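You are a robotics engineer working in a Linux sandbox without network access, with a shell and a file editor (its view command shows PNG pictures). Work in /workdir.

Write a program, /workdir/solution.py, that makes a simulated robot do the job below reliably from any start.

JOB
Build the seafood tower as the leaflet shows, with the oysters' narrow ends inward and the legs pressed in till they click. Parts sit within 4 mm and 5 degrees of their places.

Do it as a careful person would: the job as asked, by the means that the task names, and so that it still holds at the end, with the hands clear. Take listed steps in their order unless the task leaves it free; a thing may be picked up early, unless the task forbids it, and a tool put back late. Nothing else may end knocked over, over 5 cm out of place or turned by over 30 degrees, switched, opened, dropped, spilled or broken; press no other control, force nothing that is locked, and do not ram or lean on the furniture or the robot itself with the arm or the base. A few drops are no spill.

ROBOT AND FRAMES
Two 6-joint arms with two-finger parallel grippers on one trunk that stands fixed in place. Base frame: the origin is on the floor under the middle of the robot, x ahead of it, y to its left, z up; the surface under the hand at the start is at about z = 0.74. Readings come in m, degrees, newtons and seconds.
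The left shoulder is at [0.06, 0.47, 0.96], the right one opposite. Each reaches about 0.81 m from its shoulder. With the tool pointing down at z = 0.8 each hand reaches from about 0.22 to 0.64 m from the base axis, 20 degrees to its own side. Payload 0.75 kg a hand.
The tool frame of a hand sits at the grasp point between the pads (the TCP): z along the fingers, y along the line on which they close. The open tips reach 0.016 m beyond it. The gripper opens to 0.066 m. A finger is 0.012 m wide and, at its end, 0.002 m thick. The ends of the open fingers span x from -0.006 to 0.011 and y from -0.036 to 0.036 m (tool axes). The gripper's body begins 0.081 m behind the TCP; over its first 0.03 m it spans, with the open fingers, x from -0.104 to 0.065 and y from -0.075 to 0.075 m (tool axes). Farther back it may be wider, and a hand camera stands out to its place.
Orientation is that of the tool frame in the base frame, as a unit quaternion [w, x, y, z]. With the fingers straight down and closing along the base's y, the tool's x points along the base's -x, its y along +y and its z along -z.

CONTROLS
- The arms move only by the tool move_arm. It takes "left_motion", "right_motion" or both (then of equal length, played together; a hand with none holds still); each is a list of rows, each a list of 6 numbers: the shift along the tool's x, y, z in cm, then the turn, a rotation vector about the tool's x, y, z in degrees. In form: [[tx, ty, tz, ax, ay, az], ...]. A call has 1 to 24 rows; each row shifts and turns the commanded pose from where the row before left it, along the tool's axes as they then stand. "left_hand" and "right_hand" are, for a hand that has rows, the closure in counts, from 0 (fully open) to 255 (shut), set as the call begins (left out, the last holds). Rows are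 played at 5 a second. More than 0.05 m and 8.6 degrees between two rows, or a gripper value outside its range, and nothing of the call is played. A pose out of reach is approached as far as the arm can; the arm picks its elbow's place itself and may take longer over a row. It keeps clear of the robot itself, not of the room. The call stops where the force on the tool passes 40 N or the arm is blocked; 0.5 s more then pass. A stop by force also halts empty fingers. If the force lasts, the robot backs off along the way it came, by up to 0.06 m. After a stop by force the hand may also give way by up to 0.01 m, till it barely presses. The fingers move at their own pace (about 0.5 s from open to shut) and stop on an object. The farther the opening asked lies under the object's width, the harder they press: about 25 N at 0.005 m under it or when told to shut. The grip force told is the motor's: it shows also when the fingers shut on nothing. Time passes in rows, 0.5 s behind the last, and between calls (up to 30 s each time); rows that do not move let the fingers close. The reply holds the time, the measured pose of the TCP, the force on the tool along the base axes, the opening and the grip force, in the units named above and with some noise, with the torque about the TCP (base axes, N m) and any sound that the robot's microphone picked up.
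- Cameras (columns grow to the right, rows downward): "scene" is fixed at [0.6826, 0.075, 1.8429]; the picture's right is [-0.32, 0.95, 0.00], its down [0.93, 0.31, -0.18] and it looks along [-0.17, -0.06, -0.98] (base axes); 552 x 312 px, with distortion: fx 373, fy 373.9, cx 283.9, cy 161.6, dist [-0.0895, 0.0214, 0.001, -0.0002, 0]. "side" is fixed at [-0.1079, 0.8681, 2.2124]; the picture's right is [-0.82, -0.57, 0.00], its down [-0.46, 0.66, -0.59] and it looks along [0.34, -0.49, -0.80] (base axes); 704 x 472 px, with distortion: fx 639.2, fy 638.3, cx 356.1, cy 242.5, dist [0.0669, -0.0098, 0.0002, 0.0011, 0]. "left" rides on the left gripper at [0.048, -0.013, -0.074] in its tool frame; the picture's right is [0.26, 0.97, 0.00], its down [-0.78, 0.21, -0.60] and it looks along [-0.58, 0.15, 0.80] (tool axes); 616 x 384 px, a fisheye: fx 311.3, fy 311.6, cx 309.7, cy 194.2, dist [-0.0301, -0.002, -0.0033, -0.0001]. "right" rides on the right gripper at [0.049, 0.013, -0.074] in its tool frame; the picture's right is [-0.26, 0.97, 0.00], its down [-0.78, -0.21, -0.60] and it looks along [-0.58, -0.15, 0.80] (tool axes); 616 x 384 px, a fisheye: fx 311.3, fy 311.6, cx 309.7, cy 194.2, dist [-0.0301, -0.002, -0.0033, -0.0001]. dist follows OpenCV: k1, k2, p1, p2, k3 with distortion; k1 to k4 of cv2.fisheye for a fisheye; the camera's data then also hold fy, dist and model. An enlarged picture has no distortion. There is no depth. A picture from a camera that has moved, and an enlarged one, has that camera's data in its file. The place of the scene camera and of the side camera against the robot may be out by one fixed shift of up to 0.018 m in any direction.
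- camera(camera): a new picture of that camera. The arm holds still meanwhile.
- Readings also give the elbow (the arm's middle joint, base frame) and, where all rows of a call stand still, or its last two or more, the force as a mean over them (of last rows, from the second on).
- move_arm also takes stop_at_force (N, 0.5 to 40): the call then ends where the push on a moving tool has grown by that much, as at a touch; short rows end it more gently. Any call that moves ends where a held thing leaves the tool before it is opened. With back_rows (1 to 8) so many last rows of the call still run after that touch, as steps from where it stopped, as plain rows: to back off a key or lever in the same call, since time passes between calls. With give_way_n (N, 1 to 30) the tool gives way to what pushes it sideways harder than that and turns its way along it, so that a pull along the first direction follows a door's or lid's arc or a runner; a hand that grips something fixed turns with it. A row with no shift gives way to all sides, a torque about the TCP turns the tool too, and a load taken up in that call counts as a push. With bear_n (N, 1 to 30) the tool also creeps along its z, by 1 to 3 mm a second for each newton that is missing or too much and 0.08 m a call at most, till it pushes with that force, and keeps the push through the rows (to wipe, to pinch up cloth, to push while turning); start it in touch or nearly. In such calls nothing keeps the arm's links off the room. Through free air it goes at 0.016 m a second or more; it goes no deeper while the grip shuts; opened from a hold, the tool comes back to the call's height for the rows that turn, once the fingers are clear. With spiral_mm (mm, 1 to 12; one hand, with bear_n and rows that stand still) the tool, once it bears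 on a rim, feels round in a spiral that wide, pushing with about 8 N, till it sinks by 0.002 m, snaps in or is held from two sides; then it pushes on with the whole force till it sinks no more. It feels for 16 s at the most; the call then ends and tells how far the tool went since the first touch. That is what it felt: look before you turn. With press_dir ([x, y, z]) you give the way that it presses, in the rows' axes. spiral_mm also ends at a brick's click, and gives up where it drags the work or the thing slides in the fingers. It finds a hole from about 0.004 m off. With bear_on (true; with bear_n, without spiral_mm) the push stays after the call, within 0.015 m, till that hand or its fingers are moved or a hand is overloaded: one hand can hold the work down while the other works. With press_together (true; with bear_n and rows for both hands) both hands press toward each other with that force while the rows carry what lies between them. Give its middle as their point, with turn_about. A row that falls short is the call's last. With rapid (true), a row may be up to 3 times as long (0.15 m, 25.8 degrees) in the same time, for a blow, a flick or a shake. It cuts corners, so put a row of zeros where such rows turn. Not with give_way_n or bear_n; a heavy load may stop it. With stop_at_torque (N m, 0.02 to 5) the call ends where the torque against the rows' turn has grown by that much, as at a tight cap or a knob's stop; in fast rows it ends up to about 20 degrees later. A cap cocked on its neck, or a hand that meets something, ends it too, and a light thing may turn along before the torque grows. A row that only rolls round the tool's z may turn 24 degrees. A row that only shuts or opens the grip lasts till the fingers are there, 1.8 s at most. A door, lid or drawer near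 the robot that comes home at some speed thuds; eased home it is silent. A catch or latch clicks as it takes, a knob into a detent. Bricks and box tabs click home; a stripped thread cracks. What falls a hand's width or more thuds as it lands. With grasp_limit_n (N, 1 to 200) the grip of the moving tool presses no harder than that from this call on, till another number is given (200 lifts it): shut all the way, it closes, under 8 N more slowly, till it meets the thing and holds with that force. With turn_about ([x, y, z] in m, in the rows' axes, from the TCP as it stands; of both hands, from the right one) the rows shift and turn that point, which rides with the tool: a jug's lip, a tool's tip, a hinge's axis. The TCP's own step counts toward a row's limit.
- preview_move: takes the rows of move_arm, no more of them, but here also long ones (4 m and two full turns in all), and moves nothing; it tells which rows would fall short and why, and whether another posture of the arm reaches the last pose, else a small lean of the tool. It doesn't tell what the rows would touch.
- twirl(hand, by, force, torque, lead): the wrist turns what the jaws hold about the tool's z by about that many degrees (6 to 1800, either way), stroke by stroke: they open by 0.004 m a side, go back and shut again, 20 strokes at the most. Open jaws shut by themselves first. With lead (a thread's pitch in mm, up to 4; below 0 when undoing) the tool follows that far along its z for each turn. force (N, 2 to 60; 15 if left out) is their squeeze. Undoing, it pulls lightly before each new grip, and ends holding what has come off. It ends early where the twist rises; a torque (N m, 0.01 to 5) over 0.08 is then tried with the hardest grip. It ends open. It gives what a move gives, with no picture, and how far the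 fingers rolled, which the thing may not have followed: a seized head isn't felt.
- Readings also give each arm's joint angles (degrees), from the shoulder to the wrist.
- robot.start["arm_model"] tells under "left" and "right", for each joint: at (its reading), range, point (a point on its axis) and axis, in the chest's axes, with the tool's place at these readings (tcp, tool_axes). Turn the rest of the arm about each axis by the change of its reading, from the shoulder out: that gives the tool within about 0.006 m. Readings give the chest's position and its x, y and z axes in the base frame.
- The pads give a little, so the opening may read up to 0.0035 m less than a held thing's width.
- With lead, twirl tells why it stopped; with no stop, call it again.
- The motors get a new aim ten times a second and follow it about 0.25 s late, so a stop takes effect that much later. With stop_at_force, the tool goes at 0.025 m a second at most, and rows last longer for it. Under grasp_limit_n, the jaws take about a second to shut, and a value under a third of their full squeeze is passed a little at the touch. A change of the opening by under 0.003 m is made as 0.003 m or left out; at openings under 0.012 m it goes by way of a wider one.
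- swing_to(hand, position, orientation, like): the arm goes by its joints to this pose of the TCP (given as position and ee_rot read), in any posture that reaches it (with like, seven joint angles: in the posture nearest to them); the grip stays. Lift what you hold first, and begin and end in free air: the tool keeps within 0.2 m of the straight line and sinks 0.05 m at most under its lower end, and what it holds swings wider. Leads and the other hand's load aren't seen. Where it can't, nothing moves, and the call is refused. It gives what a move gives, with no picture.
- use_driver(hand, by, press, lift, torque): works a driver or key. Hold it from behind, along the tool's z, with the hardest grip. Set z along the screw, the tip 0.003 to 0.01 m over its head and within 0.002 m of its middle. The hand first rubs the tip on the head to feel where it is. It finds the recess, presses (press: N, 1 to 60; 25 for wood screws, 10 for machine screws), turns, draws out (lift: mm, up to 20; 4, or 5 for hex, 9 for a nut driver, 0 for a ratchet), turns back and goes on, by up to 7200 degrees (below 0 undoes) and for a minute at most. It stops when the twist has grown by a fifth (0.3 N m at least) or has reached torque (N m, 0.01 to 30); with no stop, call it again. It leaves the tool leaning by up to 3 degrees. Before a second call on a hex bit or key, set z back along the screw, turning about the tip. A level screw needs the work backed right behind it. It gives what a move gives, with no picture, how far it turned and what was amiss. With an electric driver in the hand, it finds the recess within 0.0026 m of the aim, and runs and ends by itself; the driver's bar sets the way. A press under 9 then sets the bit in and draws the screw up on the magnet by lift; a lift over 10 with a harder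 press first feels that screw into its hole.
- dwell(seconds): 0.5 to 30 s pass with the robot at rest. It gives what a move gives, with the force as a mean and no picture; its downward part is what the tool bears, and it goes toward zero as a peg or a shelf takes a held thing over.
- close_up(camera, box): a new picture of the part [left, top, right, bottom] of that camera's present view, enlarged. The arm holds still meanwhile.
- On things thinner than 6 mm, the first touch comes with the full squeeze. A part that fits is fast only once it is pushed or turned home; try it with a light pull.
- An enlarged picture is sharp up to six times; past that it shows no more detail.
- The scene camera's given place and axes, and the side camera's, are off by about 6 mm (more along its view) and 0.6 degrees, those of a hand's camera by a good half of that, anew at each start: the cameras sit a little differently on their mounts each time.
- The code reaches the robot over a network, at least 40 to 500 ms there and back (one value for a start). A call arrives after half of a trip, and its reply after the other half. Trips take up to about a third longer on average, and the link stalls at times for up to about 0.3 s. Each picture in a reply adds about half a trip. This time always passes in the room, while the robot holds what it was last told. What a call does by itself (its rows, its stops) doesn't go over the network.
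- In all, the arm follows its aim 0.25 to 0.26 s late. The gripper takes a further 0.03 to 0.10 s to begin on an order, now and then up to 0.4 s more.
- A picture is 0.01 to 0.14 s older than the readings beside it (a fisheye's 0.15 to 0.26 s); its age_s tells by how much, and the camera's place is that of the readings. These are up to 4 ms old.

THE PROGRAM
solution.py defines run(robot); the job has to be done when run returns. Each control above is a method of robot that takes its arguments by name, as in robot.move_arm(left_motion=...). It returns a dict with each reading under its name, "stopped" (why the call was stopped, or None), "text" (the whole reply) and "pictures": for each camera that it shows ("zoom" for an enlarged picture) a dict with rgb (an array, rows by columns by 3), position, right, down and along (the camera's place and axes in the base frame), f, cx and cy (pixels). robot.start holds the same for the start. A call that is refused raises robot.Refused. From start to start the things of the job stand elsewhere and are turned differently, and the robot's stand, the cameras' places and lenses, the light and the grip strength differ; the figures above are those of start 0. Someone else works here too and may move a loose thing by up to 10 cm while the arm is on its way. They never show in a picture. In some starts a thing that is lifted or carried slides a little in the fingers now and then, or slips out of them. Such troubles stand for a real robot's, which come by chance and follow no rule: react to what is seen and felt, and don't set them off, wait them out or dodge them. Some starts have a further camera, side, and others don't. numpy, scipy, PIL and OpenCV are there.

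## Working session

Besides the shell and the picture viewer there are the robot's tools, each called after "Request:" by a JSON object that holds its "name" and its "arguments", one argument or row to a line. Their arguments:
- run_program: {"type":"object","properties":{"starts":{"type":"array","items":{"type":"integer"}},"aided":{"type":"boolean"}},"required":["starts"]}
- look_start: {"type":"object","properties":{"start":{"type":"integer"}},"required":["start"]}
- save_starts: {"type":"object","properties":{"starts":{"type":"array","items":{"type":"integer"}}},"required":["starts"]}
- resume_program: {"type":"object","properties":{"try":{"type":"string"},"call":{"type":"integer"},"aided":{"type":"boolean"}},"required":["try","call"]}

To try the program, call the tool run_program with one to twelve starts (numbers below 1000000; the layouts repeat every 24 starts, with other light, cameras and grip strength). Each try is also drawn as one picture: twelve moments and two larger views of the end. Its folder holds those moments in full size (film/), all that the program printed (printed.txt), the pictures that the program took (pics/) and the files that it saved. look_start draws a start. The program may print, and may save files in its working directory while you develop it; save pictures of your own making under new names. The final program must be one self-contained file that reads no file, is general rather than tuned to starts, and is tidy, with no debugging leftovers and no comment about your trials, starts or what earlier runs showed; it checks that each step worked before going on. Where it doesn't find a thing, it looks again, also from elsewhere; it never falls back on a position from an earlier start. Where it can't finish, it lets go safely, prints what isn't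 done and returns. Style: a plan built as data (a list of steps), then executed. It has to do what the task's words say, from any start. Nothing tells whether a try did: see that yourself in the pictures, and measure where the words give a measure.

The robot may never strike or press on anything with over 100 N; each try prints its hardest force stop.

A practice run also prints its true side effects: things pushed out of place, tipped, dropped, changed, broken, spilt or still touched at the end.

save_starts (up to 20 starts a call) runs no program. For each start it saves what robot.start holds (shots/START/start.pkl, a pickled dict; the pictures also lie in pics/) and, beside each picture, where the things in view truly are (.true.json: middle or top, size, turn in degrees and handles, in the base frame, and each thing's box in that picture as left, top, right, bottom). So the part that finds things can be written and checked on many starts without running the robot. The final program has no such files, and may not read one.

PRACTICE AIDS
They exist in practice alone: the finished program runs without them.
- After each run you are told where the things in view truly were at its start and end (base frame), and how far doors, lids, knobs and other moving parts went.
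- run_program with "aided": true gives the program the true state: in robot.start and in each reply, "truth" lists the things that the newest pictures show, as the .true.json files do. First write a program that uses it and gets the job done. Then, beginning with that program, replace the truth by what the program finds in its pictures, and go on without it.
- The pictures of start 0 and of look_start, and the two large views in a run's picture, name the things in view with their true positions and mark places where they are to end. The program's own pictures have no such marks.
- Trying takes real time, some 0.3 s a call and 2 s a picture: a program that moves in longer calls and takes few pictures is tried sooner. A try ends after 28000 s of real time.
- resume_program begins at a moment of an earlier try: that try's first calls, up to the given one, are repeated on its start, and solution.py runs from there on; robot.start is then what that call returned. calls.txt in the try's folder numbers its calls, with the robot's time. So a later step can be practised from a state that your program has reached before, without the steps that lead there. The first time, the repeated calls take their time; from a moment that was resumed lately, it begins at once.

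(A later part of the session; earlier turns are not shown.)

```bash
cd /workdir/dev; cat src/p6_job.py
```

```text
# ---------------------------------------------------------------- the scene

class Thing:
    """A part, with its pose on whatever carries it: another part, a hand, or (None) the table."""

    def __init__(self, kind, frame, carrier=None):
        self.kind, self.step = kind, None
        self.taken_from, self.gripped, self.located, self.attempts = frame, 0.0, False, 0
        self.put(frame, carrier)

    def put(self, frame, carrier):
        self.carrier, self.local = carrier, inverse(carrier.frame) @ frame if carrier else frame

    @property
    def frame(self):
        return self.carrier.frame @ self.local if self.carrier else self.local

    @property
    def held(self):
        return isinstance(self.carrier, Arm)

    @property
    def upset(self):
        return self.kind is not self.kind.proper

    @property
    def balky(self):
        return self.attempts > 4

    @property
    def slipped(self):
        return self.carrier.gap < 0.55 * self.gripped

    def bodies(self):
        return [carry(self.frame, body) for body in self.kind.solids]


# Likely errors of a pose: mm along and degrees about its axes.
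ROUGH = (20, 20, 20, 5, 5, 5)
FOUND = (6, 6, 2.5, 1.5, 1.5, 10)
LYING = (6, 6, 2.5, 1, 1, 10)
TIPPED = (6, 6, 3, 8, 8, 10)
ROLLED = (4, 4, 3, 20, 2, 3)
STANDING = (3, 3, 2, 0.5, 0.5, 1)
UPRIGHT = (8, 8, 0.7, 0.01, 0.01, 0.01)
WOBBLY = (0.5, 0.5, 1.5, 3, 3, 0.01)
HELD = (3, 3, 3, 5, 5, 5)
HELD_ROD = (1.5, 1.5, 2, 4, 4, 0.01)
BED_HEIGHT = {PLATTER: 20 * MM, DISH: 10.5 * MM}
BED_RADIUS = {PLATTER: 141 * MM, DISH: 84 * MM}
TRAY, TALLEST = TABLE + 3 * MM, 0.15
STAND_FRONT, STAND_TOP, TRUNK_FRONT = 0.197, 0.785, 0.142
LEANS_OF_FALLEN = [pose(rotation=spin(axis)) for axis in unit(oval(0, 0, 0, 1, count=8)) * 28 * DEG]
AROUND = oval(0, 0, 0, 10, count=6)
# Points to look at, ahead of the platter and to the hand's side, and the spin of the hand for each.
SWEEP = [[(-0.06, 0.32, 0), (0.1, 0.32, 0)], [(0, 0.42, 70), (0.2, 0.3, -45)], [(-0.1, 0.24, -60), (0.1, 0.24, -90)],
         [(0.18, 0.42, 20), (-0.1, 0.42, 30)], [(0, 0.05, 0), (0, 0.3, 120)], [(0.05, 0.55, 0)]]


class Scene:
    """Knows what stands where, takes the hands about among it, and looks."""

    def __init__(self, robot, counts):
        self.robot, self.counts = robot, counts
        self.arms = [Arm(robot, hand) for hand in ("right", "left")]
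        self.things, self.platter, self.surveyed = [], None, False
        self.bare, self.stocked = np.zeros((2, *MAP_SHAPE), np.uint8)
        self.caution, self.examined = 0.0, []

    def of_kind(self, kind):
        return [thing for thing in self.things if thing.kind.proper is kind]

    def load_of(self, arm):
        return next((thing for thing in self.things if thing.carrier is arm), None)

    def lacking(self):
        return [kind for kind, count in self.counts.items() if len(self.of_kind(kind)) < count]

    def nearest_arm(self, frame):
        return min(self.arms, key=lambda arm: np.linalg.norm(frame[:3, 3] - SHOULDER[arm.hand]) + bool(self.load_of(arm)))

    def room(self, without=None):
        """The room, between the robot's stand and the leaning leaflet. Till the survey ends, all may be tall."""
        x, y = self.platter.frame[:2, 3]
        groups = [thing.bodies() for thing in self.things if thing is not without and not thing.held]
        slab = np.array([(0, -1, 0), (2, -1, 0), (2, 0, 0), (0, 0, 0)])
        groups.append([slab + [x + 0.23 + 0.018 * i, y + 0.2, TABLE + 0.05 * (i + 1)] for i in range(6)])
        over_stand = pose((0.25, 0, 0.78), downward(0))
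        margin = self.caution + max(0.25 - forward(arm.hand, arm.joints(over_stand))[0, 3] for arm in self.arms)
        groups.append([slab * [-1, 2, 1] + [STAND_FRONT + margin, 1, STAND_TOP + self.caution]])
        if not self.surveyed:
            groups.append([slab * 3 + [-1, 1, TABLE + TALLEST]])
        return Room(groups, TRUNK_FRONT + margin)

    def floors(self):
        """What a part may lie on, the highest first, with the height of each."""
        dishes = sorted(self.of_kind(DISH) + [self.platter], key=lambda dish: -dish.frame[2, 3])
        return [(dish, dish.frame[2, 3] + BED_HEIGHT[dish.kind]) for dish in dishes if not dish.held] + [(None, TRAY)]

    def floor_under(self, frame):
        return next(floor for floor, height in self.floors() if floor is None or (
            apart(floor.frame, frame) < BED_RADIUS[floor.kind] and frame[2, 3] > height - 12 * MM))

    def open_spots(self, area, room, thing):
        """Points of an area of the table at which a thing has room, and how much there is to spare at each."""
        spare = cv2.distanceTransform(area * (room.tight < TABLE + MM), cv2.DIST_L2, 5)[::3, ::3] * CELL - thing.kind.radius
        rows, columns = np.nonzero(spare > 5 * MM)
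        return np.c_[np.c_[columns, rows] * 3 * CELL + MAP_CORNER, np.full(len(rows), TABLE)], spare[rows, columns]

    def rests(self, room, thing):
        """Where a thing can wait for another grasp: at its own place, or on bare table that suits both arms."""
        spots, spare = self.open_spots(closed(self.bare, 4 * MM), room, thing)
        reach = np.max([np.linalg.norm(spots - shoulder, axis=1) for shoulder in SHOULDER.values()], 0)
        own = thing.taken_from if thing.held else thing.frame
        chosen = [own[:3, 3]] * bool(thing.kind.depth or not len(spots) or self.floor_under(own) is None)
        if not thing.kind.depth:
            chosen = spaced([*chosen, *spots[np.argsort(reach + 6 * np.maximum(18 * MM - spare, 0))]], 7)
        return [pose(spot, rot_z(yaw)) for spot in chosen for yaw in (ROUND[::4] if thing.kind in (POT, LEMON) else ROUND)]

    def turning_places(self, room, thing):
        """Where a thing may topple freely: on the emptied parts of the trays, while there are such."""
        spots, spare = self.open_spots(self.stocked, room, thing)
        spots = spots[np.argsort(-spare)][:(spare > 25 * MM).sum()] + (TRAY - TABLE) * UP
        chosen = [spot for side in (1, -1) for spot in spaced(spots[side * spots[:, 1] > 0], 4)]
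        return [pose(spot, rot_z(yaw)) for spot in chosen for yaw in ROUND]

    # ------------------------------------------------------------ moving

    def travel(self, arm, tool, gap=None):
        """Takes a hand to a pose, once the other hand is out of the way."""
        for other in self.arms:
            if other is not arm:
                self.park(other)
        self.cross(arm, arm.within_reach(tool), gap)

    def park(self, arm):
        if not arm.parked:
            self.cross(arm, pose((0.33, 0.44 * SIDE[arm.hand], 0.99 + 0.03 * bool(self.load_of(arm))), downward(0)))
            arm.parked = True

    def cross(self, arm, tool, gap=None):
        """Goes up, across and down, as low as is safe even if a morsel swivels in the fingers."""
        room, start, load = self.room(), arm.frame, self.load_of(arm)
        points = hand_points(round(max(arm.gap, gap or 0), 3))
        if load:
            swivels = [0] if load.kind.depth else [0, -50 * DEG, 50 * DEG]
            points = np.vstack([points] + [carry(load.local, body) @ rot_y(swivel)
                                           for body in load.kind.solids for swivel in swivels])
        for clearance in (25 * MM, 8 * MM):
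            for height in np.arange(min(start[2, 3], tool[2, 3]), 1.2, 0.01):
                over = [arm.within_limits(raised(end, max(height - end[2, 3], 0))) for end in (start, tool)]
                across = np.array([over[0]] + arm.route(*over, start=over[0], step=0.015))
                if arm.reaches(across[1:]).all() and room.clearances(across, points)[3].min() > clearance:
                    corners = [over[0]] * bool(height > start[2, 3]) + [over[1]] * bool(height > tool[2, 3])
                    arm.go(*corners, tool)
                    if gap and abs(gap - arm.gap) > 2 * MM:
                        arm.grip(gap)
                    return
        raise Trouble(f"no free way for the {arm.hand} hand")

    # ------------------------------------------------------------ looking

    def look_at(self, arm, point, distance, spin=0, lean=0, tip=20, unhidden=False):
        """Looks at a point from the free pose that comes nearest to the given spin and lean of the hand, if asked
        with nothing in the line of sight. The hand is tipped so that the camera looks more nearly straight down."""
        aim = unit(np.array([-0.4, 0.1 * SIDE[arm.hand], 0.9]))
        heading, room = bearing(arm.hand, point), self.room()
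        line = arm.mount[:3, 3] + np.arange(0, distance - 0.035, 0.008)[:, None] * aim
        options = [(s, t) for s in range(-165, 166, 15) for t in range(-30, 51, 5)]
        options.sort(key=lambda option: abs(option[0] - spin) + 2.5 * abs(option[1] - lean))
        for extra, strict in [(0, True)] * unhidden + [(extra, False) for extra in (0, 0.05, 0.1, 0.2)]:
            for s, t in options:
                rotation = downward(heading, t * DEG) @ rot_z(s * DEG) @ rot_y(tip * DEG)
                tool = pose(point - rotation @ (aim * (distance + extra) + arm.mount[:3, 3]), rotation)
                if (arm.reaches(tool) and room.clearances(tool, hand_points(OPENING)).min() > 15 * MM
                        and not (strict and min(room.clearances(shifted(tool, side), line)[3] for side in AROUND) < 0)):
                    self.travel(arm, tool)
                    return arm.look()
        raise Trouble("no place to look from")

    def measure(self, view, thing, slack, reach=6 * MM, guess=None, hidden=(), outline=None):
        """Fits a thing to a view, leaving out what may stand in front of it."""
        guess, outline = thing.frame if guess is None else guess, outline or thing.kind.outline
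        level = guess[2, 3] + outline[0].points[0, 2] + 12 * MM
        hidden = [*hidden] + [body for other in self.things if other is not thing
                              for body in other.bodies() if body[:, 2].max() > level]
        hidden += [carry(guess, DISH.solids[1])] * (thing.kind is DISH)
        if thing.kind is LEG and slack in (FOUND, LYING, TIPPED):
            slack = UPRIGHT
        fit = Fit([view.without(hidden)], outline, guess, slack, reach, inverse(thing.local)[:3, 3] * thing.held)
        note_fit(view, hidden, thing.kind, guess, slack, reach, fit)  # dev
        return fit

    def find_platter(self, views):
        """The platter's pose in the view that shows it best, or None."""
        fits = [Fit([view], PLATTER.outline, guess, ROUGH, 12 * MM) for view in views
                for _, guess in search(view, PLATTER.face, np.array([0.45, 0, TABLE]), 0.45,
                                       np.arange(-60, 60, 4) * DEG, PLATTER.grain, 2)]
        best = max(fits, key=lambda fit: fit.matched * fit.share)
        return best.frame if best.good(0.4, 80) else None

    def likenesses(self, view, kind, centre, half, count):
        """Where things round centre look like a kind: score, pose, floor, and the view without other kinds."""
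        others = [body for thing in self.things if thing.kind is not kind or thing.step
                  for body in thing.bodies() if np.ptp(body[:, 0]) < 0.1]
        yaws = np.arange(-kind.period / 2, kind.period / 2, 6 * DEG) if kind.period else [0.0]
        for floor, height in self.floors()[0 if self.surveyed and not kind.depth else -1:]:
            middle = np.array([*(centre if floor is None else floor.frame[:3, 3])[:2], height])
            if np.abs(middle - centre)[:2].max() < half + 0.1:
                free = view.without([body for body in others if body[:, 2].max() > height])
                for score, guess in search(free, kind.face, middle, half if floor is None else 0.15, yaws, kind.grain, count):
                    if score > 0.25 and (kind is DISH or self.floor_under(raised(guess, 0.02 * (floor is None))) is floor):
                        yield score, guess, floor, free

    def spot(self, view, kind, centre, half):
        """Notes the loose things of a kind that show round centre, the clearest first, and forgets those
        that are plainly gone."""
        candidates = []
        for _, guess, floor, free in self.likenesses(view, kind, centre, half, 14):
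            fit = Fit([free], kind.outline, guess, UPRIGHT if kind is LEG else FOUND, 2.5 * kind.grain + 2 * MM)
            candidates.append((fit.matched * fit.share, flat(*fit.frame[:2, 3], guess[2, 3], yaw_of(fit.frame)), floor, free))
        seen = []
        for _, frame, floor, free in sorted(candidates, key=lambda candidate: -candidate[0]):
            known = [thing for thing in self.of_kind(kind) if apart(thing.frame, frame) < 25 * MM]
            thing = known[0] if known else Thing(kind, frame, floor)
            if thing.step or thing.upset or thing in seen:
                continue
            fit = self.measure(free, thing, FOUND, 3 * MM, frame, [body for other in seen for body in other.bodies()])
            if view.is_over(frame) and fit.shown > (0.55 if floor else 0.75) and fit.good(kind.sure - 0.15 * bool(floor)):
                thing.put(levelled(fit.frame), floor)
                seen.append(thing)
                self.things += [thing] * (not known)
        for thing in self.of_kind(kind):
            if self.surveyed and not (thing in seen or thing.step or thing.upset or thing.held) and view.is_over(thing.frame):
                fit = self.measure(view, thing, FOUND)
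                if fit.shown > 0.9 and fit.share < 0.3:
                    note("gone", kind.name, thing.frame[:3, 3] / MM)  # dev
                    self.things.remove(thing)

    def resembling(self, view, kind, centre, half, least, shunned=()):
        """What lies in the open and looks like a part that is not known yet, however it may lie, the likeliest first."""
        room, edge = self.room(), MAP_CORNER[0] + CELL * np.argmax(self.bare.sum(0) > self.bare.sum(0).max() / 2)
        shunned = [*shunned] + [thing.frame for thing in self.of_kind(kind)]
        found = [(score, Thing(form, guess, floor), free) for form in kind.forms
                 for score, guess, floor, free in self.likenesses(view, form, centre, half, 4)
                 if score > least and guess[0, 3] > edge + 3 * MM and room.clearances(guess, [0.04 * UP])[0] > 0
                 and all(apart(guess, frame) > 15 * MM for frame in shunned)]
        return sorted(found, key=lambda likeness: -likeness[0])

    def match(self, view, thing):
        """Gives a thing the pose near its own that fits a view best. Tells how well that fits."""
        slack, tilts = (TIPPED, LEANS_OF_FALLEN) if thing.kind.crisp else (FOUND, [])
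        fit = max((self.measure(view, thing, slack, reach * MM, thing.frame @ flat(0, 0, 0, turn * DEG))
                   for turn in (0, -8, 8, 180) for reach in (2, 4)), key=lambda fit: fit.matched)
        if not fit.good(0.7):
            fit = max([fit] + [self.measure(view, thing, slack, 6 * MM, raised(thing.frame, 5 * MM) @ tilt) for tilt in tilts],
                      key=lambda fit: fit.matched)
        thing.put(fit.frame if thing.kind.crisp else levelled(fit.frame), thing.carrier)
        note("  near", thing.kind.name, fit.share, fit.shown, tilt_of(thing.frame) / DEG)  # dev
        return fit.share * (fit.shown > 0.6)

    def hunt(self, arm, view, kind, centre, half):
        """Takes a near look at what most resembles a lacking part in a view, if in doubt from other sides too,
        and notes it if it is that part."""
        for _, suspect, _ in self.resembling(view, kind, centre, half, 0.6, self.examined)[:1]:
            note("hunt", suspect.kind.name, suspect.frame[:3, 3] / MM)  # dev
            self.examined.append(suspect.frame)
            verdicts = [(0, None)]
            for spin in (0, 80, -80):
                near = self.look_at(arm, raised(suspect.frame, 0.01)[:3, 3], 0.16, spin, unhidden=True)
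                verdicts += [(score * self.match(free, thing) - 0.05 * bool(thing.carrier), thing)
                             for score, thing, free in self.resembling(near, kind, suspect.frame[:3, 3], 0.05, 0.45)[:10]]
                likeness, thing = max(verdicts, key=lambda verdict: verdict[0])
                note("verdict", thing and thing.kind.name, int(100 * likeness))  # dev
                if not 0.2 < likeness < 0.56:
                    break
            self.things += [thing] * bool(likeness > 0.42)

    def note_bare_table(self, view):
        """Marks where the table round the platter shows its own colour."""
        image, clear, points = view.on_plane(self.platter.frame[:3, 3], 0.32, CELL)
        blue = clear & is_colour(image, "counter")
        if blue.sum() > 500:
            red, yellow = tint(image)
            blue &= np.hypot(red - np.median(red[blue]), yellow - np.median(yellow[blue])) < 0.15
            cells = cells_of(points[blue])
            self.bare[cells[:, 1], cells[:, 0]] = True

    def calibrate(self, arm):
        """Learns an arm's errors from pictures of the platter out of different postures."""
        centre = self.platter.frame[:3, 3]
        toward = (SHOULDER[arm.hand] - centre) * [1, 1, 0]
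        point = centre + unit(toward) * max(np.linalg.norm(toward) - 0.58, 0.02)
        views, sightings = [], []
        for spin, lean, distance in [(0, 0, 0.32), (-80, 0, 0.26), (-15, 30, 0.3), (80, 0, 0.26), (20, -20, 0.26),
                                     (-45, 10, 0.3), (45, 10, 0.3), (0, 10, 0.36)]:
            view = self.look_at(arm, point, distance, spin, lean, tip=0)
            fit = Fit([view], PLATTER.outline, self.platter.frame, ROUGH, 10 * MM)
            if not fit.good(0.7, 100):
                guess = self.find_platter([view])
                if guess is None:
                    continue
                thirds = wrap(yaw_of(self.platter.frame) - yaw_of(guess)) / PLATTER.period
                if abs(thirds - round(thirds)) > 0.125:
                    continue
                fit = Fit([view], PLATTER.outline, guess @ flat(0, 0, 0, PLATTER.period * round(thirds)), ROUGH, 4 * MM)
            note_fit(view, [], PLATTER, self.platter.frame, ROUGH, 10 * MM, fit)  # dev
            if fit.good(0.55, 100):
                views.append(view)
                sightings.append((arm.reading, inverse(view.frame) @ fit.frame))
                self.note_bare_table(view.seen_at(self.platter.frame @ inverse(sightings[-1][1])))
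                arm.calibrate(sightings, self.platter.frame)
                if len(views) >= 5 and arm.find_fingers(views):
                    arm.mount = arm.calibrate(sightings, self.platter.frame)
                    return
        raise Trouble(f"the {arm.hand} hand's camera does not show the platter well")

    def survey(self, kinds):
        """Looks over the table till all parts of these kinds are found."""
        for arm, (x, y, spin) in [(arm, stop) for stops in SWEEP for arm in self.arms[::-1] for stop in stops]:
            wanted = [kind for kind in self.lacking() if kind in kinds]
            if not wanted:
                return
            point = self.platter.frame[:3, 3] + [x, y * SIDE[arm.hand], 0]
            view = self.look_at(arm, point, 0.33, spin * SIDE[arm.hand])
            for kind in wanted:
                self.spot(view, kind, point, 0.25)
                if self.surveyed and kind in self.lacking():
                    self.hunt(arm, view, kind, point, 0.25)
            note("survey", arm.hand, x, y, [kind.name for kind in self.lacking()])  # dev

    def get_ready(self):
        balances = {arm.hand: arm.balance for arm in self.arms}
        frame = self.find_platter([View(picture, balances.get(camera, white_balance(picture["rgb"])))
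                                   for camera, picture in self.robot.start["pictures"].items()])
        if frame is None:
            raise Trouble("the platter is not to be seen")
        self.platter = Thing(PLATTER, flat(*frame[:2, 3], TABLE, yaw_of(frame)))
        self.things.append(self.platter)
        for arm in self.arms:
            self.calibrate(arm)
        self.survey(self.lacking())
        self.surveyed = True
        loose = [thing.bodies() for thing in self.things if thing is not self.platter]
        self.stocked = closed(Room(loose, 0).tight > TABLE + MM, 45 * MM)

    def recheck(self, arm, thing, view=None):
        """Finds a thing anew from near by: in the given view if enough of it shows there, else from above.
        Gives the view. A slight tilt is taken for an error of sight."""
        reach = (12 if thing.kind is LEG else 4 if thing.upset else 8) * MM
        fit = view and self.measure(view, thing, LYING, reach)
        if not view or (fit.shown < 0.6 and not (fit.shown > 0.4 and fit.good(0.8))):
            top = carry(thing.frame, thing.kind.face[0].points.mean(0))
            view = self.look_at(arm, top, 0.14 if thing.kind is LEG else 0.16, unhidden=thing.kind is not LEG)
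            fit = self.measure(view, thing, LYING, reach)
        if not fit.good(0.42 if thing.upset else 0.55, 12):
            self.lose(arm, thing, view)
            raise Trouble(f"the {thing.kind.name} was not where it had been")
        tipped = self.measure(view, thing, TIPPED, 3 * MM, fit.frame)
        tilted = tilt_of(tipped.frame) > 4.5 * DEG and thing.kind.crisp
        thing.put(tipped.frame if tilted else levelled(fit.frame), thing.carrier)
        return view

    def note_roll(self, arm, thing):
        """Looks whether a thing is tilted about its long axis, which only shows from the side."""
        top = thing.kind.face[0].points[0, 2] * UP
        across = wrap(bearing(arm.hand, thing.frame[:3, 3]) - yaw_of(thing.frame) - 90 * DEG, np.pi)
        view = self.look_at(arm, carry(thing.frame, top), 0.15, across / DEG, tip=-10, unhidden=True)
        fit = self.measure(view, thing, ROLLED)
        roll = np.arcsin(fit.frame[2, 1])
        note("roll", roll / DEG, fit.share, fit.shown, unit(carry(inverse(thing.frame), view.frame[:3, 3])))  # dev
        if fit.good(0.7, 30) and abs(roll) > 9 * DEG:
            thing.put(levelled(thing.frame) @ pose(top, rot_x(roll)) @ pose(-top), thing.carrier)

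    def lose(self, arm, thing, view=None, doubted=()):
        """Forgets a thing and looks for it: round the place where it was, then everywhere. Whatever only
        resembles it at a doubted place is passed over."""
        floor, kind, views = self.floor_under(thing.frame), thing.kind.proper, []
        point = np.array([*thing.frame[:2, 3], floor.frame[2, 3] if floor else TABLE])
        self.things.remove(thing)
        self.examined = [*doubted]
        if view:
            self.spot(view, kind, point, 0.15)
        for spin in (0, 75, -75):
            if kind in self.lacking():
                views.append(self.look_at(arm, point, 0.27, spin, unhidden=True))
                self.spot(views[-1], kind, point, 0.2)
        for view in views * 2:
            if kind in self.lacking():
                self.hunt(arm, view, kind, point, 0.2)
        self.survey([kind])

    def locate(self, arm, base, spin=0):
        """Finds the platter or the dish anew from above, even if it has been moved. Gives the view."""
        for turn in (0, 70, -70):
            view = self.look_at(arm, base.frame[:3, 3], 0.3 if base is self.platter else 0.2, spin + turn)
            fit = self.measure(view, base, FOUND, 8 * MM)
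            least = 60 if base is self.platter else 25
            if not fit.good(0.6, least):
                rim = base.kind.outline[len(base.kind.face):][:1]
                middle = search(view, rim, base.frame[:3, 3], 0.14, [0.0], base.kind.grain, 1)[0][1]
                fit = max((self.measure(view, base, FOUND, 8 * MM, middle @ flat(0, 0, 0, yaw_of(base.frame) + yaw))
                           for yaw in np.arange(-56, 57, 7) * DEG), key=lambda fit: fit.matched)
            if fit.good(0.5, least):
                base.put(levelled(fit.frame), base.carrier)
                return view.seen_at(base.frame @ inverse(fit.frame) @ view.frame)
        raise Trouble(f"the {base.kind.name} is not to be found")

    def sight(self, view, base):
        """Where the platter or the dish is for the hand that took this view. If too little of it shows,
        or it has just been located, that is where it was."""
        fit = self.measure(view, base, STANDING, 6 * MM)
        if fit.good(0.33, 15):
            return fit.frame
        if fit.open < 40 or base.located:
            return base.frame
        self.locate(self.nearest_arm(base.frame), base)
        base.located = True
        raise Trouble(f"the {base.kind.name} did not show where it should")

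    def feel(self, view, thing):
        """Learns how a thing sits in the hand. Tells whether it showed."""
        if thing.slipped:
            raise Trouble(f"the {thing.kind.name} has slipped out of the fingers")
        slack, outline = (HELD_ROD, LEG_FOOT) if thing.kind is LEG else (HELD, None)
        fit = self.measure(view, thing, slack, 8 * MM, outline=outline)
        if fit.open < 18:
            return False
        if not fit.good(0.55, 10):
            twists = np.arange(-45, 46, 15) if thing.kind.period == 2 * np.pi else [0]
            pivots = np.arange(-60, 61, 8) if thing.kind is LEG else np.arange(-50, 51, 12.5)
            guesses = [raised(thing.carrier.frame @ pose(rotation=rot_y(pivot * DEG)) @ thing.local, -slid)
                       @ flat(0, 0, 0, twist * DEG) for slid in (0, 7 * MM) for pivot in pivots for twist in twists]
            other = max((self.measure(view, thing, slack, 6 * MM, guess, outline=outline) for guess in guesses),
                        key=lambda fit: fit.matched)
            fit = other if other.matched > 1.25 * fit.matched and other.good(0.55, 18) else fit
        if fit.good(0.4, 10):
            note("held", (inverse(thing.frame) @ fit.frame)[:3, 3] / MM, turn_of((inverse(thing.frame) @ fit.frame)[:3, :3]) / DEG)  # dev
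            thing.put(fit.frame, thing.carrier)
        return fit.good(0.4, 10)
```

```bash
cd /workdir/dev; cat src/p3_models.py; cat src/rec.py; cat src/x_all.py
```

```text
# ---------------------------------------------------------------- the parts (sizes in mm, origin under the middle)

THIRDS = np.arange(3) * 120 * DEG
SIXTHS = (np.arange(6) * 60 + 30) * DEG
ROUND = np.arange(24) * 15 * DEG


def upright(x, y, low, high, count, yaw=0.0):
    return np.c_[np.full(count, x), np.full(count, y), np.linspace(low, high, count)] @ rot_z(yaw).T * MM


def solid(low, high, length, width=None, taper=0.0, x=0.0, yaw=0.0):
    """Corners of an upright prism on an egg curve."""
    count = 12 if length < 50 else 36
    return np.vstack([oval(x, 0, z, length, width, taper, yaw, count) for z in (low, high)])


class Kind:
    """What a part looks like and how it is taken.

    face: its flat edges, by which it is searched for; sides: further edges; solids: the room it takes;
    period: the turn after which it looks the same (0: round); grain: the size of its details;
    sure: the share of matched outline that tells it from other things; holds: the ways to take it (heading
    of the hand, grip point, width, cost); force: of the grip; depth: how far it slides into or over its mate."""

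    def __init__(self, name, face, sides, solids, period, grain, sure=0.7, holds=(), force=0, depth=0):
        self.name, self.face, self.outline, self.solids = name, face, face + sides, solids
        self.period, self.grain, self.depth = period * DEG, grain * MM, depth * MM
        self.sure, self.holds, self.force = sure, holds, force
        self.turns = np.arange(0, 359, period) * DEG if period else ROUND
        self.radius = max(np.linalg.norm(body[:, :2], axis=1).max() for body in solids)
        self.proper, self.forms, self.up, self.crisp = self, [self], UP, True


class Upset(Kind):
    """A part as it lies after a fall: proper is the kind that it is, and up the way that its top faces.
    A shell's outline is not crisp enough to tell its tilt, and a glossy one is searched for by its colour too."""

    def __init__(self, proper, how, up, face, sides, body, holds):
        super().__init__(f"{proper.name} {how}", face, sides, [body], 360, 1, holds=holds, force=proper.force)
        self.proper, self.up, self.crisp = proper, np.array(up), face[0].edge == "prawn"
        if face[0].edge == "gloss":
            self.face = face + [Ring("slate", 0.6 * face[0].points[::2] + 0.4 * body.mean(0))]
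        proper.forms.append(self)


def cup(length, width, taper, depth):
    """Points on a shell that lies with its rim down."""
    return np.vstack([oval(0, 0, depth * part, length * size, width * size, taper)
                      for part, size in ((0.05, 1), (0.28, 0.95), (0.5, 0.87), (0.78, 0.72), (1, 0.55))])


def on_flank(roll, side):
    """A mussel that lies on one of its flanks: the way that its top faces, its edges and its body."""
    rotation = rot_x(-roll * DEG) @ rot_z(10 * side * DEG - 90 * (side - 1) * DEG) @ rot_x(np.pi)
    shell, meat, up = MUSSEL_CUP @ rotation.T, MUSSEL_MEAT @ rotation.T, -rotation[:, 2]
    foot = [0, np.ptp(shell[:, 1]) / 2 + shell[:, 1].min(), shell[:, 2].min()]
    return up, [Hull("gloss", shell - foot), Hull("mussel", meat - foot, up)], [], shell - foot


def holds(grip, width, headings=range(0, 180, 15), cost=0):
    return [(heading + flip, np.array(grip) * MM, width * MM, cost) for heading in headings for flip in (0, 180)]


def awry(length, width, height, cost):
    """Holds on an oval body at the headings between its axes, for when no better one can be had."""
    return [hold for heading in (22, 45, 68) for hold in
            holds((0, 0, height), round(np.hypot(length * np.sin(heading * DEG), width * np.cos(heading * DEG))),
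                  [heading, -heading], cost)]


def curl(side):
    """The flat edge and the body of a prawn that curls to this side."""
    spine = CubicSpline(range(6), [(17.1, -5, 7.5), (12.5, 5.3, 8.1), (1, 9.3, 7.8), (-12.7, 7.7, 6.8),
                                   (-20.7, 0, 5), (-14.6, -11.6, 3.1)])(np.linspace(0, 5, 24)) * MM
    body = Tube("prawn", spine * [1, side, 0] + 8.5 * MM * UP, spine[:, 2])
    one, other = body.seen_from(9 * UP)[0].reshape(2, -1, 3)
    return [Ring("prawn", np.vstack([one, other[::-1]]), (0, 0))], [body]


PLATTER = Kind(
    "platter",
    [Ring("bed", oval(95, 0, 20, 38.3, 24.4, yaw=yaw, count=24)) for yaw in SIXTHS]
    + [Ring("bed", oval(-112, 0, 20, 22.5, yaw=yaw, count=20)) for yaw in THIRDS]
    + [Ring("bed", oval(0, 0, 20, 27.9, count=24))],
    [Ring("steel", oval(0, 0, 30.3, 150, count=120), (-9, 0.3))]
    + [Ring("brass", oval(103, 0, 40, 9.7, yaw=yaw, count=16), (-9, 0)) for yaw in THIRDS]
    + [Tube("brass", upright(103, 0, 27, 37, 4, yaw), 9.5 * MM) for yaw in THIRDS],
    [solid(0, 30, 150), solid(0, 20, 141)] + [solid(20, 40, 10, x=103, yaw=yaw) for yaw in THIRDS], period=120, grain=4)
DISH = Kind(
    "small dish",
    [Ring("bed", oval(51, 0, 10.5, 30.5, 23.6, yaw=yaw, count=24)) for yaw in THIRDS]
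    + [Ring("bed", oval(-51, 0, 10.5, 28.5, 15.6, yaw=yaw, count=24)) for yaw in THIRDS],
    [Ring("steel", oval(0, 0, 20.8, 90.1, count=72), (-9, 0.3))]
    + [Ring("brass", oval(103, 0, 18.6, 10.6, yaw=yaw, count=16), (-9, 0.1)) for yaw in THIRDS],
    [solid(0, 11, 90), solid(11, 66, 10.5)] + [solid(11, 19, 11, x=103, yaw=yaw) for yaw in THIRDS],
    period=120, grain=3, holds=holds((0, 0, 60), 20), force=200, depth=14)
LEG = Kind(
    "leg", [Ring("brass", oval(0, 0, 127, 7.25, count=48), (-9, 0.03))],
    [Tube("rod", upright(0, 0, 25, 120, 20), 7 * MM), Tube("brass", upright(0, 0, 132, 137, 3), 3.6 * MM)],
    [solid(0, 142, 7)], period=0, grain=1.5, holds=holds((0, 0, 72), 14), force=200, depth=20)
LEG_SHOULDER = 127 * MM * UP
LEG_FOOT = [Ring("rod", oval(0, 0, 1.2, 4.9, count=24), (0.05, 9)), Ring("rod", oval(0, 0, 20, 7, count=24), (0.02, 9)),
            Tube("rod", upright(0, 0, 1.5, 5, 3), 4.9 * MM), Tube("rod", upright(0, 0, 21, 70, 20), 7 * MM)]
POT = Kind(
    "sauce pot", [Ring("sauce", oval(0, 0, 27, 22.3), (-9, 0))],
    [Ring("steel", oval(0, 0, 34, 25.2), (-9, 0)), Ring("sauce", oval(0, 0, 34, 21.8), (0.3, 9))],
    [solid(0, 34, 25)], period=0, grain=3, sure=0.8, holds=holds((0, 0, 28), 50), force=15)
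LEMON = Kind(
    "lemon half", [Ring("peel", oval(0, 0, 23, 22.9, count=48), (-9, 0.25))],
    [Ring("pith", oval(0, 0, 23, 21.3), within=0.16)],
    [solid(0, 23, 23)], period=0, grain=2, sure=0.85, holds=holds((0, 0, 27), 46), force=5)
OYSTER = Kind(
    "oyster",
    [Ring("meat", oval(-0.2, 0, 19.5, 25.9, 15.1, 0.356), (-0.8, 9)),
     Ring("mantle", oval(0, 0, 18.1, 30.1, 18.1, 0.331), (-9, 0.5)),
     Ring("light", oval(0, 0, 22, 37.5, 21.8, 0.366), (-9, 0.25))], [],
    [solid(0, 22, 38, 22.5, 0.36)], period=360, grain=1.5, holds=holds((7, 0, 25), 45, [0]), force=10)
MUSSEL = Kind(
    "mussel", [Ring("mussel", oval(-0.4, 0, 15.7, 19.2, 9.1, 0.353, count=60), (-0.8, 9))], [],
    [solid(0, 18, 27.5, 13, 0.4)], period=360, grain=1.5, sure=0.88, force=8,
    holds=holds((5, 0, 19), 27, [0]) + holds((4, 0, 19), 36, [-20, 20], 90) + holds((0, 0, 20), 55, [75, 90, 105], 120)
    + holds((2, 0, 20), 48, [-55, -38, 38, 55], 200))
PRAWN = Kind(
    "prawn", *curl(1), [solid(0, 16, 27, 18)], period=360, grain=1.5, sure=0.75, force=5,
    holds=holds((0, 1.5, 17.5), 32, [3]) + holds((0, 0, 17.5), 52, [90], 60) + awry(52, 34, 17.5, 260))

OYSTER_CUP, MUSSEL_CUP = cup(38, 22.5, 0.36, 22), cup(27.4, 13.2, 0.38, 18)
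MUSSEL_MEAT = np.vstack([oval(-0.4, 0, 1, 18.8, 8.2, 0.353), oval(-0.4, 0, -0.7, 12, 4.5, 0.353)])
PRAWN_OVER = Upset(PRAWN, "upside down", -UP, *curl(-1), PRAWN.solids[0],
                   holds((0, -1.5, 17), 32, [-3]) + holds((0, 0, 17), 52, [90], 60) + awry(52, 34, 17, 260))
OYSTER_OVER = Upset(OYSTER, "upside down", -UP, [Hull("crust", OYSTER_CUP)], [], OYSTER_CUP, holds((7, 0, 17), 45, [0]))
MUSSEL_OVER = Upset(MUSSEL, "upside down", -UP, [Hull("gloss", MUSSEL_CUP)], [], MUSSEL_CUP,
                    holds((5, 0, 17), 26, [0]) + holds((0, 0, 17), 53, [90], 90) + awry(55, 27, 17, 260))
MUSSELS_TIPPED = [Upset(MUSSEL, "on its side", *on_flank(roll, side),
                        holds((0, 6, 19), 53, [90]) + holds((0, 0, 19), 22, [0], 60) + awry(55, 22, 19, 260))
                  for roll in (83, 63) for side in (1, -1)]
MUSSEL_LEANING = Upset(MUSSEL, "leaning", UP, [Ring("mussel", oval(0, 0, 15, 19, 5.6, 0.35, count=48))], [],
                       solid(0, 22, 27.5, 15, 0.3),
                       holds((5, 0, 18), 33, [0]) + holds((0, 0, 20), 53, [90], 90) + awry(55, 30, 19, 260))


import pickle, traceback, time, base64, zlib
np.set_printoptions(suppress=True, precision=2, linewidth=200)
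LOG = []
NOTES = []
def fmt(a):
    return ' '.join(f'{x:.2f}' if isinstance(x, (float, np.floating)) else str(x) for x in a)
def note(*a):
    NOTES.append(f'{CUR.calls if CUR else 0} {fmt(a)}')
def note_fit(view, hidden, kind, guess, slack, reach, fit, score=None):
    if CUR is None: return
    LOG.append(('fit', dict(n=getattr(view, 'number', None), frame=view.frame, hidden=hidden, kind=kind.name, guess=guess, slack=slack, reach=reach, out=fit.frame, share=fit.share, matched=fit.matched, score=score, clear=zlib.compress(view.clear.astype(np.uint8).tobytes(), 1)), None))
    if slack is not FOUND: note('  fit', kind.name, f'{fit.share:.2f}', fit.matched, (inverse(guess) @ fit.frame)[:3, 3] / MM, turn_of((inverse(guess) @ fit.frame)[:3, :3]) / DEG)
CUR = None
import builtins
if __name__ != 'mk':
    def print(*a): pass
class Rec:
    def __init__(s, r):
        global CUR
        CUR = s; s.r = r; s.start = r.start; s.calls = 0; s.pictures = 0; s.Refused = r.Refused
        LOG.append(('start', {}, s.strip(r.start)))
    def strip(s, o):
        o = dict(o); o['pictures'] = {c: {k: v for k, v in p.items() if k != 'rgb'} for c, p in o.get('pictures', {}).items()}; return o
    def __getattr__(s, n):
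        f = getattr(s.r, n)
        def g(**k):
            s.calls += 1; s.pictures += n in ("camera", "close_up")
            o = f(**k); LOG.append((n, k, s.strip(o)))
            extra = [l for l in o['text'].split('\n') if not (l.startswith(('t:', 'left_', 'right_', 'chest', 'taken', 'truth', 'stops so far')) or 'joints allow' in l)]
            if extra and n != 'preview_move': note('  >>', ' | '.join(extra)[:300])
            return o
        return g
def dump(job, name):
    kinds = {id(k): n for n, k in globals().items() if isinstance(k, Kind)} | {id(k): f'MUSSELS_TIPPED[{i}]' for i, k in enumerate(MUSSELS_TIPPED)}
    idx = lambda c: None if c is None else ('arm', job.arms.index(c)) if c in job.arms else ('thing', job.things.index(c))
    st = dict(arms=[{k: v for k, v in a.__dict__.items() if k != 'robot'} for a in job.arms], bare=zlib.compress(np.packbits(job.bare).tobytes()), stocked=zlib.compress(np.packbits(job.stocked).tobytes()), passed=[PLAN.index(s) for s in job.passed],
              things=[(kinds[id(t.kind)], t.local, idx(t.carrier), None if t.step is None else PLAN.index(t.step), t.taken_from, t.gripped) for t in job.things], call=job.robot.calls)
    LOG.append(('state', name, copy.deepcopy(st))); note('STATE', name)
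def checkpoint(job, step):
    if CUR is not None: dump(job, CUR.calls)
def restore(robot, st, plan=None):
    init = Arm.__init__; Arm.__init__ = lambda s, r, h: setattr(s, 'sounds', '')
    job = Job(robot, plan or PLAN); job.surveyed = True; Arm.__init__ = init
    for a, d in zip(job.arms, st['arms']):
        a.__dict__.update(d); a.robot = robot
        if 'command' not in d or 'lag' in d: a.command = a.angles - d['lag']
    bare = st['bare'] if not isinstance(st['bare'], bytes) else np.frombuffer(zlib.decompress(st['bare']), np.uint8)
    job.bare = np.unpackbits(bare)[:MAP_SHAPE[0] * MAP_SHAPE[1]].reshape(MAP_SHAPE).astype(bool)
    if 'stocked' in st: job.stocked = np.unpackbits(np.frombuffer(zlib.decompress(st['stocked']), np.uint8))[:MAP_SHAPE[0] * MAP_SHAPE[1]].reshape(MAP_SHAPE)
    job.things = [Thing(eval(t[0].replace('MUSSEL_TIPPED', 'MUSSELS_TIPPED[0]')), t[1]) for t in st['things']]; job.passed = {PLAN[i] for i in st.get('passed', [])}
    for t, (k, l, c, s, *more) in zip(job.things, st['things']):
        t.carrier = None if c is None else job.arms[c[1]] if c[0] == 'arm' else job.things[c[1]]
        t.step = None if s is None else PLAN[s]
        if more: t.taken_from, t.gripped = more
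    job.platter = job.things[0]; job.get_ready = lambda: None
    robot.calls = st['call']; LOG.append(('resume', st['call'], None))
    return job
def main(robot):
    job = restore(robot, STATE) if 'STATE' in globals() else Job(robot, PLAN)
    ready = job.get_ready
    def get_ready():
        ready()
        for t in job.things: note('thing', t.kind.name, t.frame[:3, 3] * 1000, yaw_of(t.frame) / DEG)
        dump(job, 'ready'); setup(job)
    job.get_ready = get_ready
    try: job.work()
    except (Trouble, robot.Refused) as trouble: builtins.print(f"stopping: {trouble}")
    job.finish()
    if job.undone(): builtins.print('not done:', len(job.undone()), job.undone()[0])
    o = robot.dwell(seconds=1); o = robot.r.camera(camera='scene')
    if 'truth' in o: LOG.append(('state', 'truth', {'truth': o['truth']})); note('EVAL', evaluate(o['truth'])); builtins.print(sum('TROUBLE' in n for n in NOTES), 'troubles', NOTES[-1])
def setup(job): pass
def run(robot):
    robot = Rec(robot); t0 = time.time(); c0 = time.process_time()
    try: main(robot)
    except Exception: builtins.print(traceback.format_exc()[-900:])
    finally:
        note('END real', time.time() - t0, 'cpu', time.process_time() - c0)
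        pickle.dump(LOG, open('log.pkl', 'wb')); open('notes.txt', 'w').write('\n'.join(NOTES) + '\n')
def evaluate(T):
    """worst misplacement per kind from a truth list"""
    T = T['things'] if isinstance(T, dict) else T
    fr = lambda t, d=0: flat(*t['centre'][:2], t['foot_top_z'][0], (t['yaw'] + d) * DEG)
    P = [fr(t, 90) for t in T if 'platter' in t['name']][0]; D = [fr(t, 90) @ flat(-.0105, 0, 0) for t in T if 'small ice' in t['name']]
    out = []
    for name, kind in (('sauce pot', POT), ('oyster', OYSTER), ('lemon half', LEMON), ('small ice dish', DISH), ('prawn', PRAWN), ('mussel', MUSSEL)):
        es = []
        for t in T:
            if t['name'] == name:
                F = D[0] if kind is DISH else fr(t); best = None
                for s in PLAN:
                    if s.kind is kind:
                        e = inverse((P if s.base is PLATTER else D[0]) @ s.place) @ F
                        r = (np.linalg.norm(e[:2, 3]) / MM, wrap(yaw_of(e), kind.period) / DEG if kind.period else 0, e[2, 3] / MM, t['tilt'])
                        best = r if best is None or r < best else best
                es.append(best)
        if es: es = np.array(es); out.append(f'{name[:2]}{len(es)} {es[:, 0].max():.1f}mm {np.abs(es[:, 1]).max():.0f}deg z{np.abs(es[:, 2]).max():.0f} t{es[:, 3].max():.0f}')
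    return ' | '.join(out)
```

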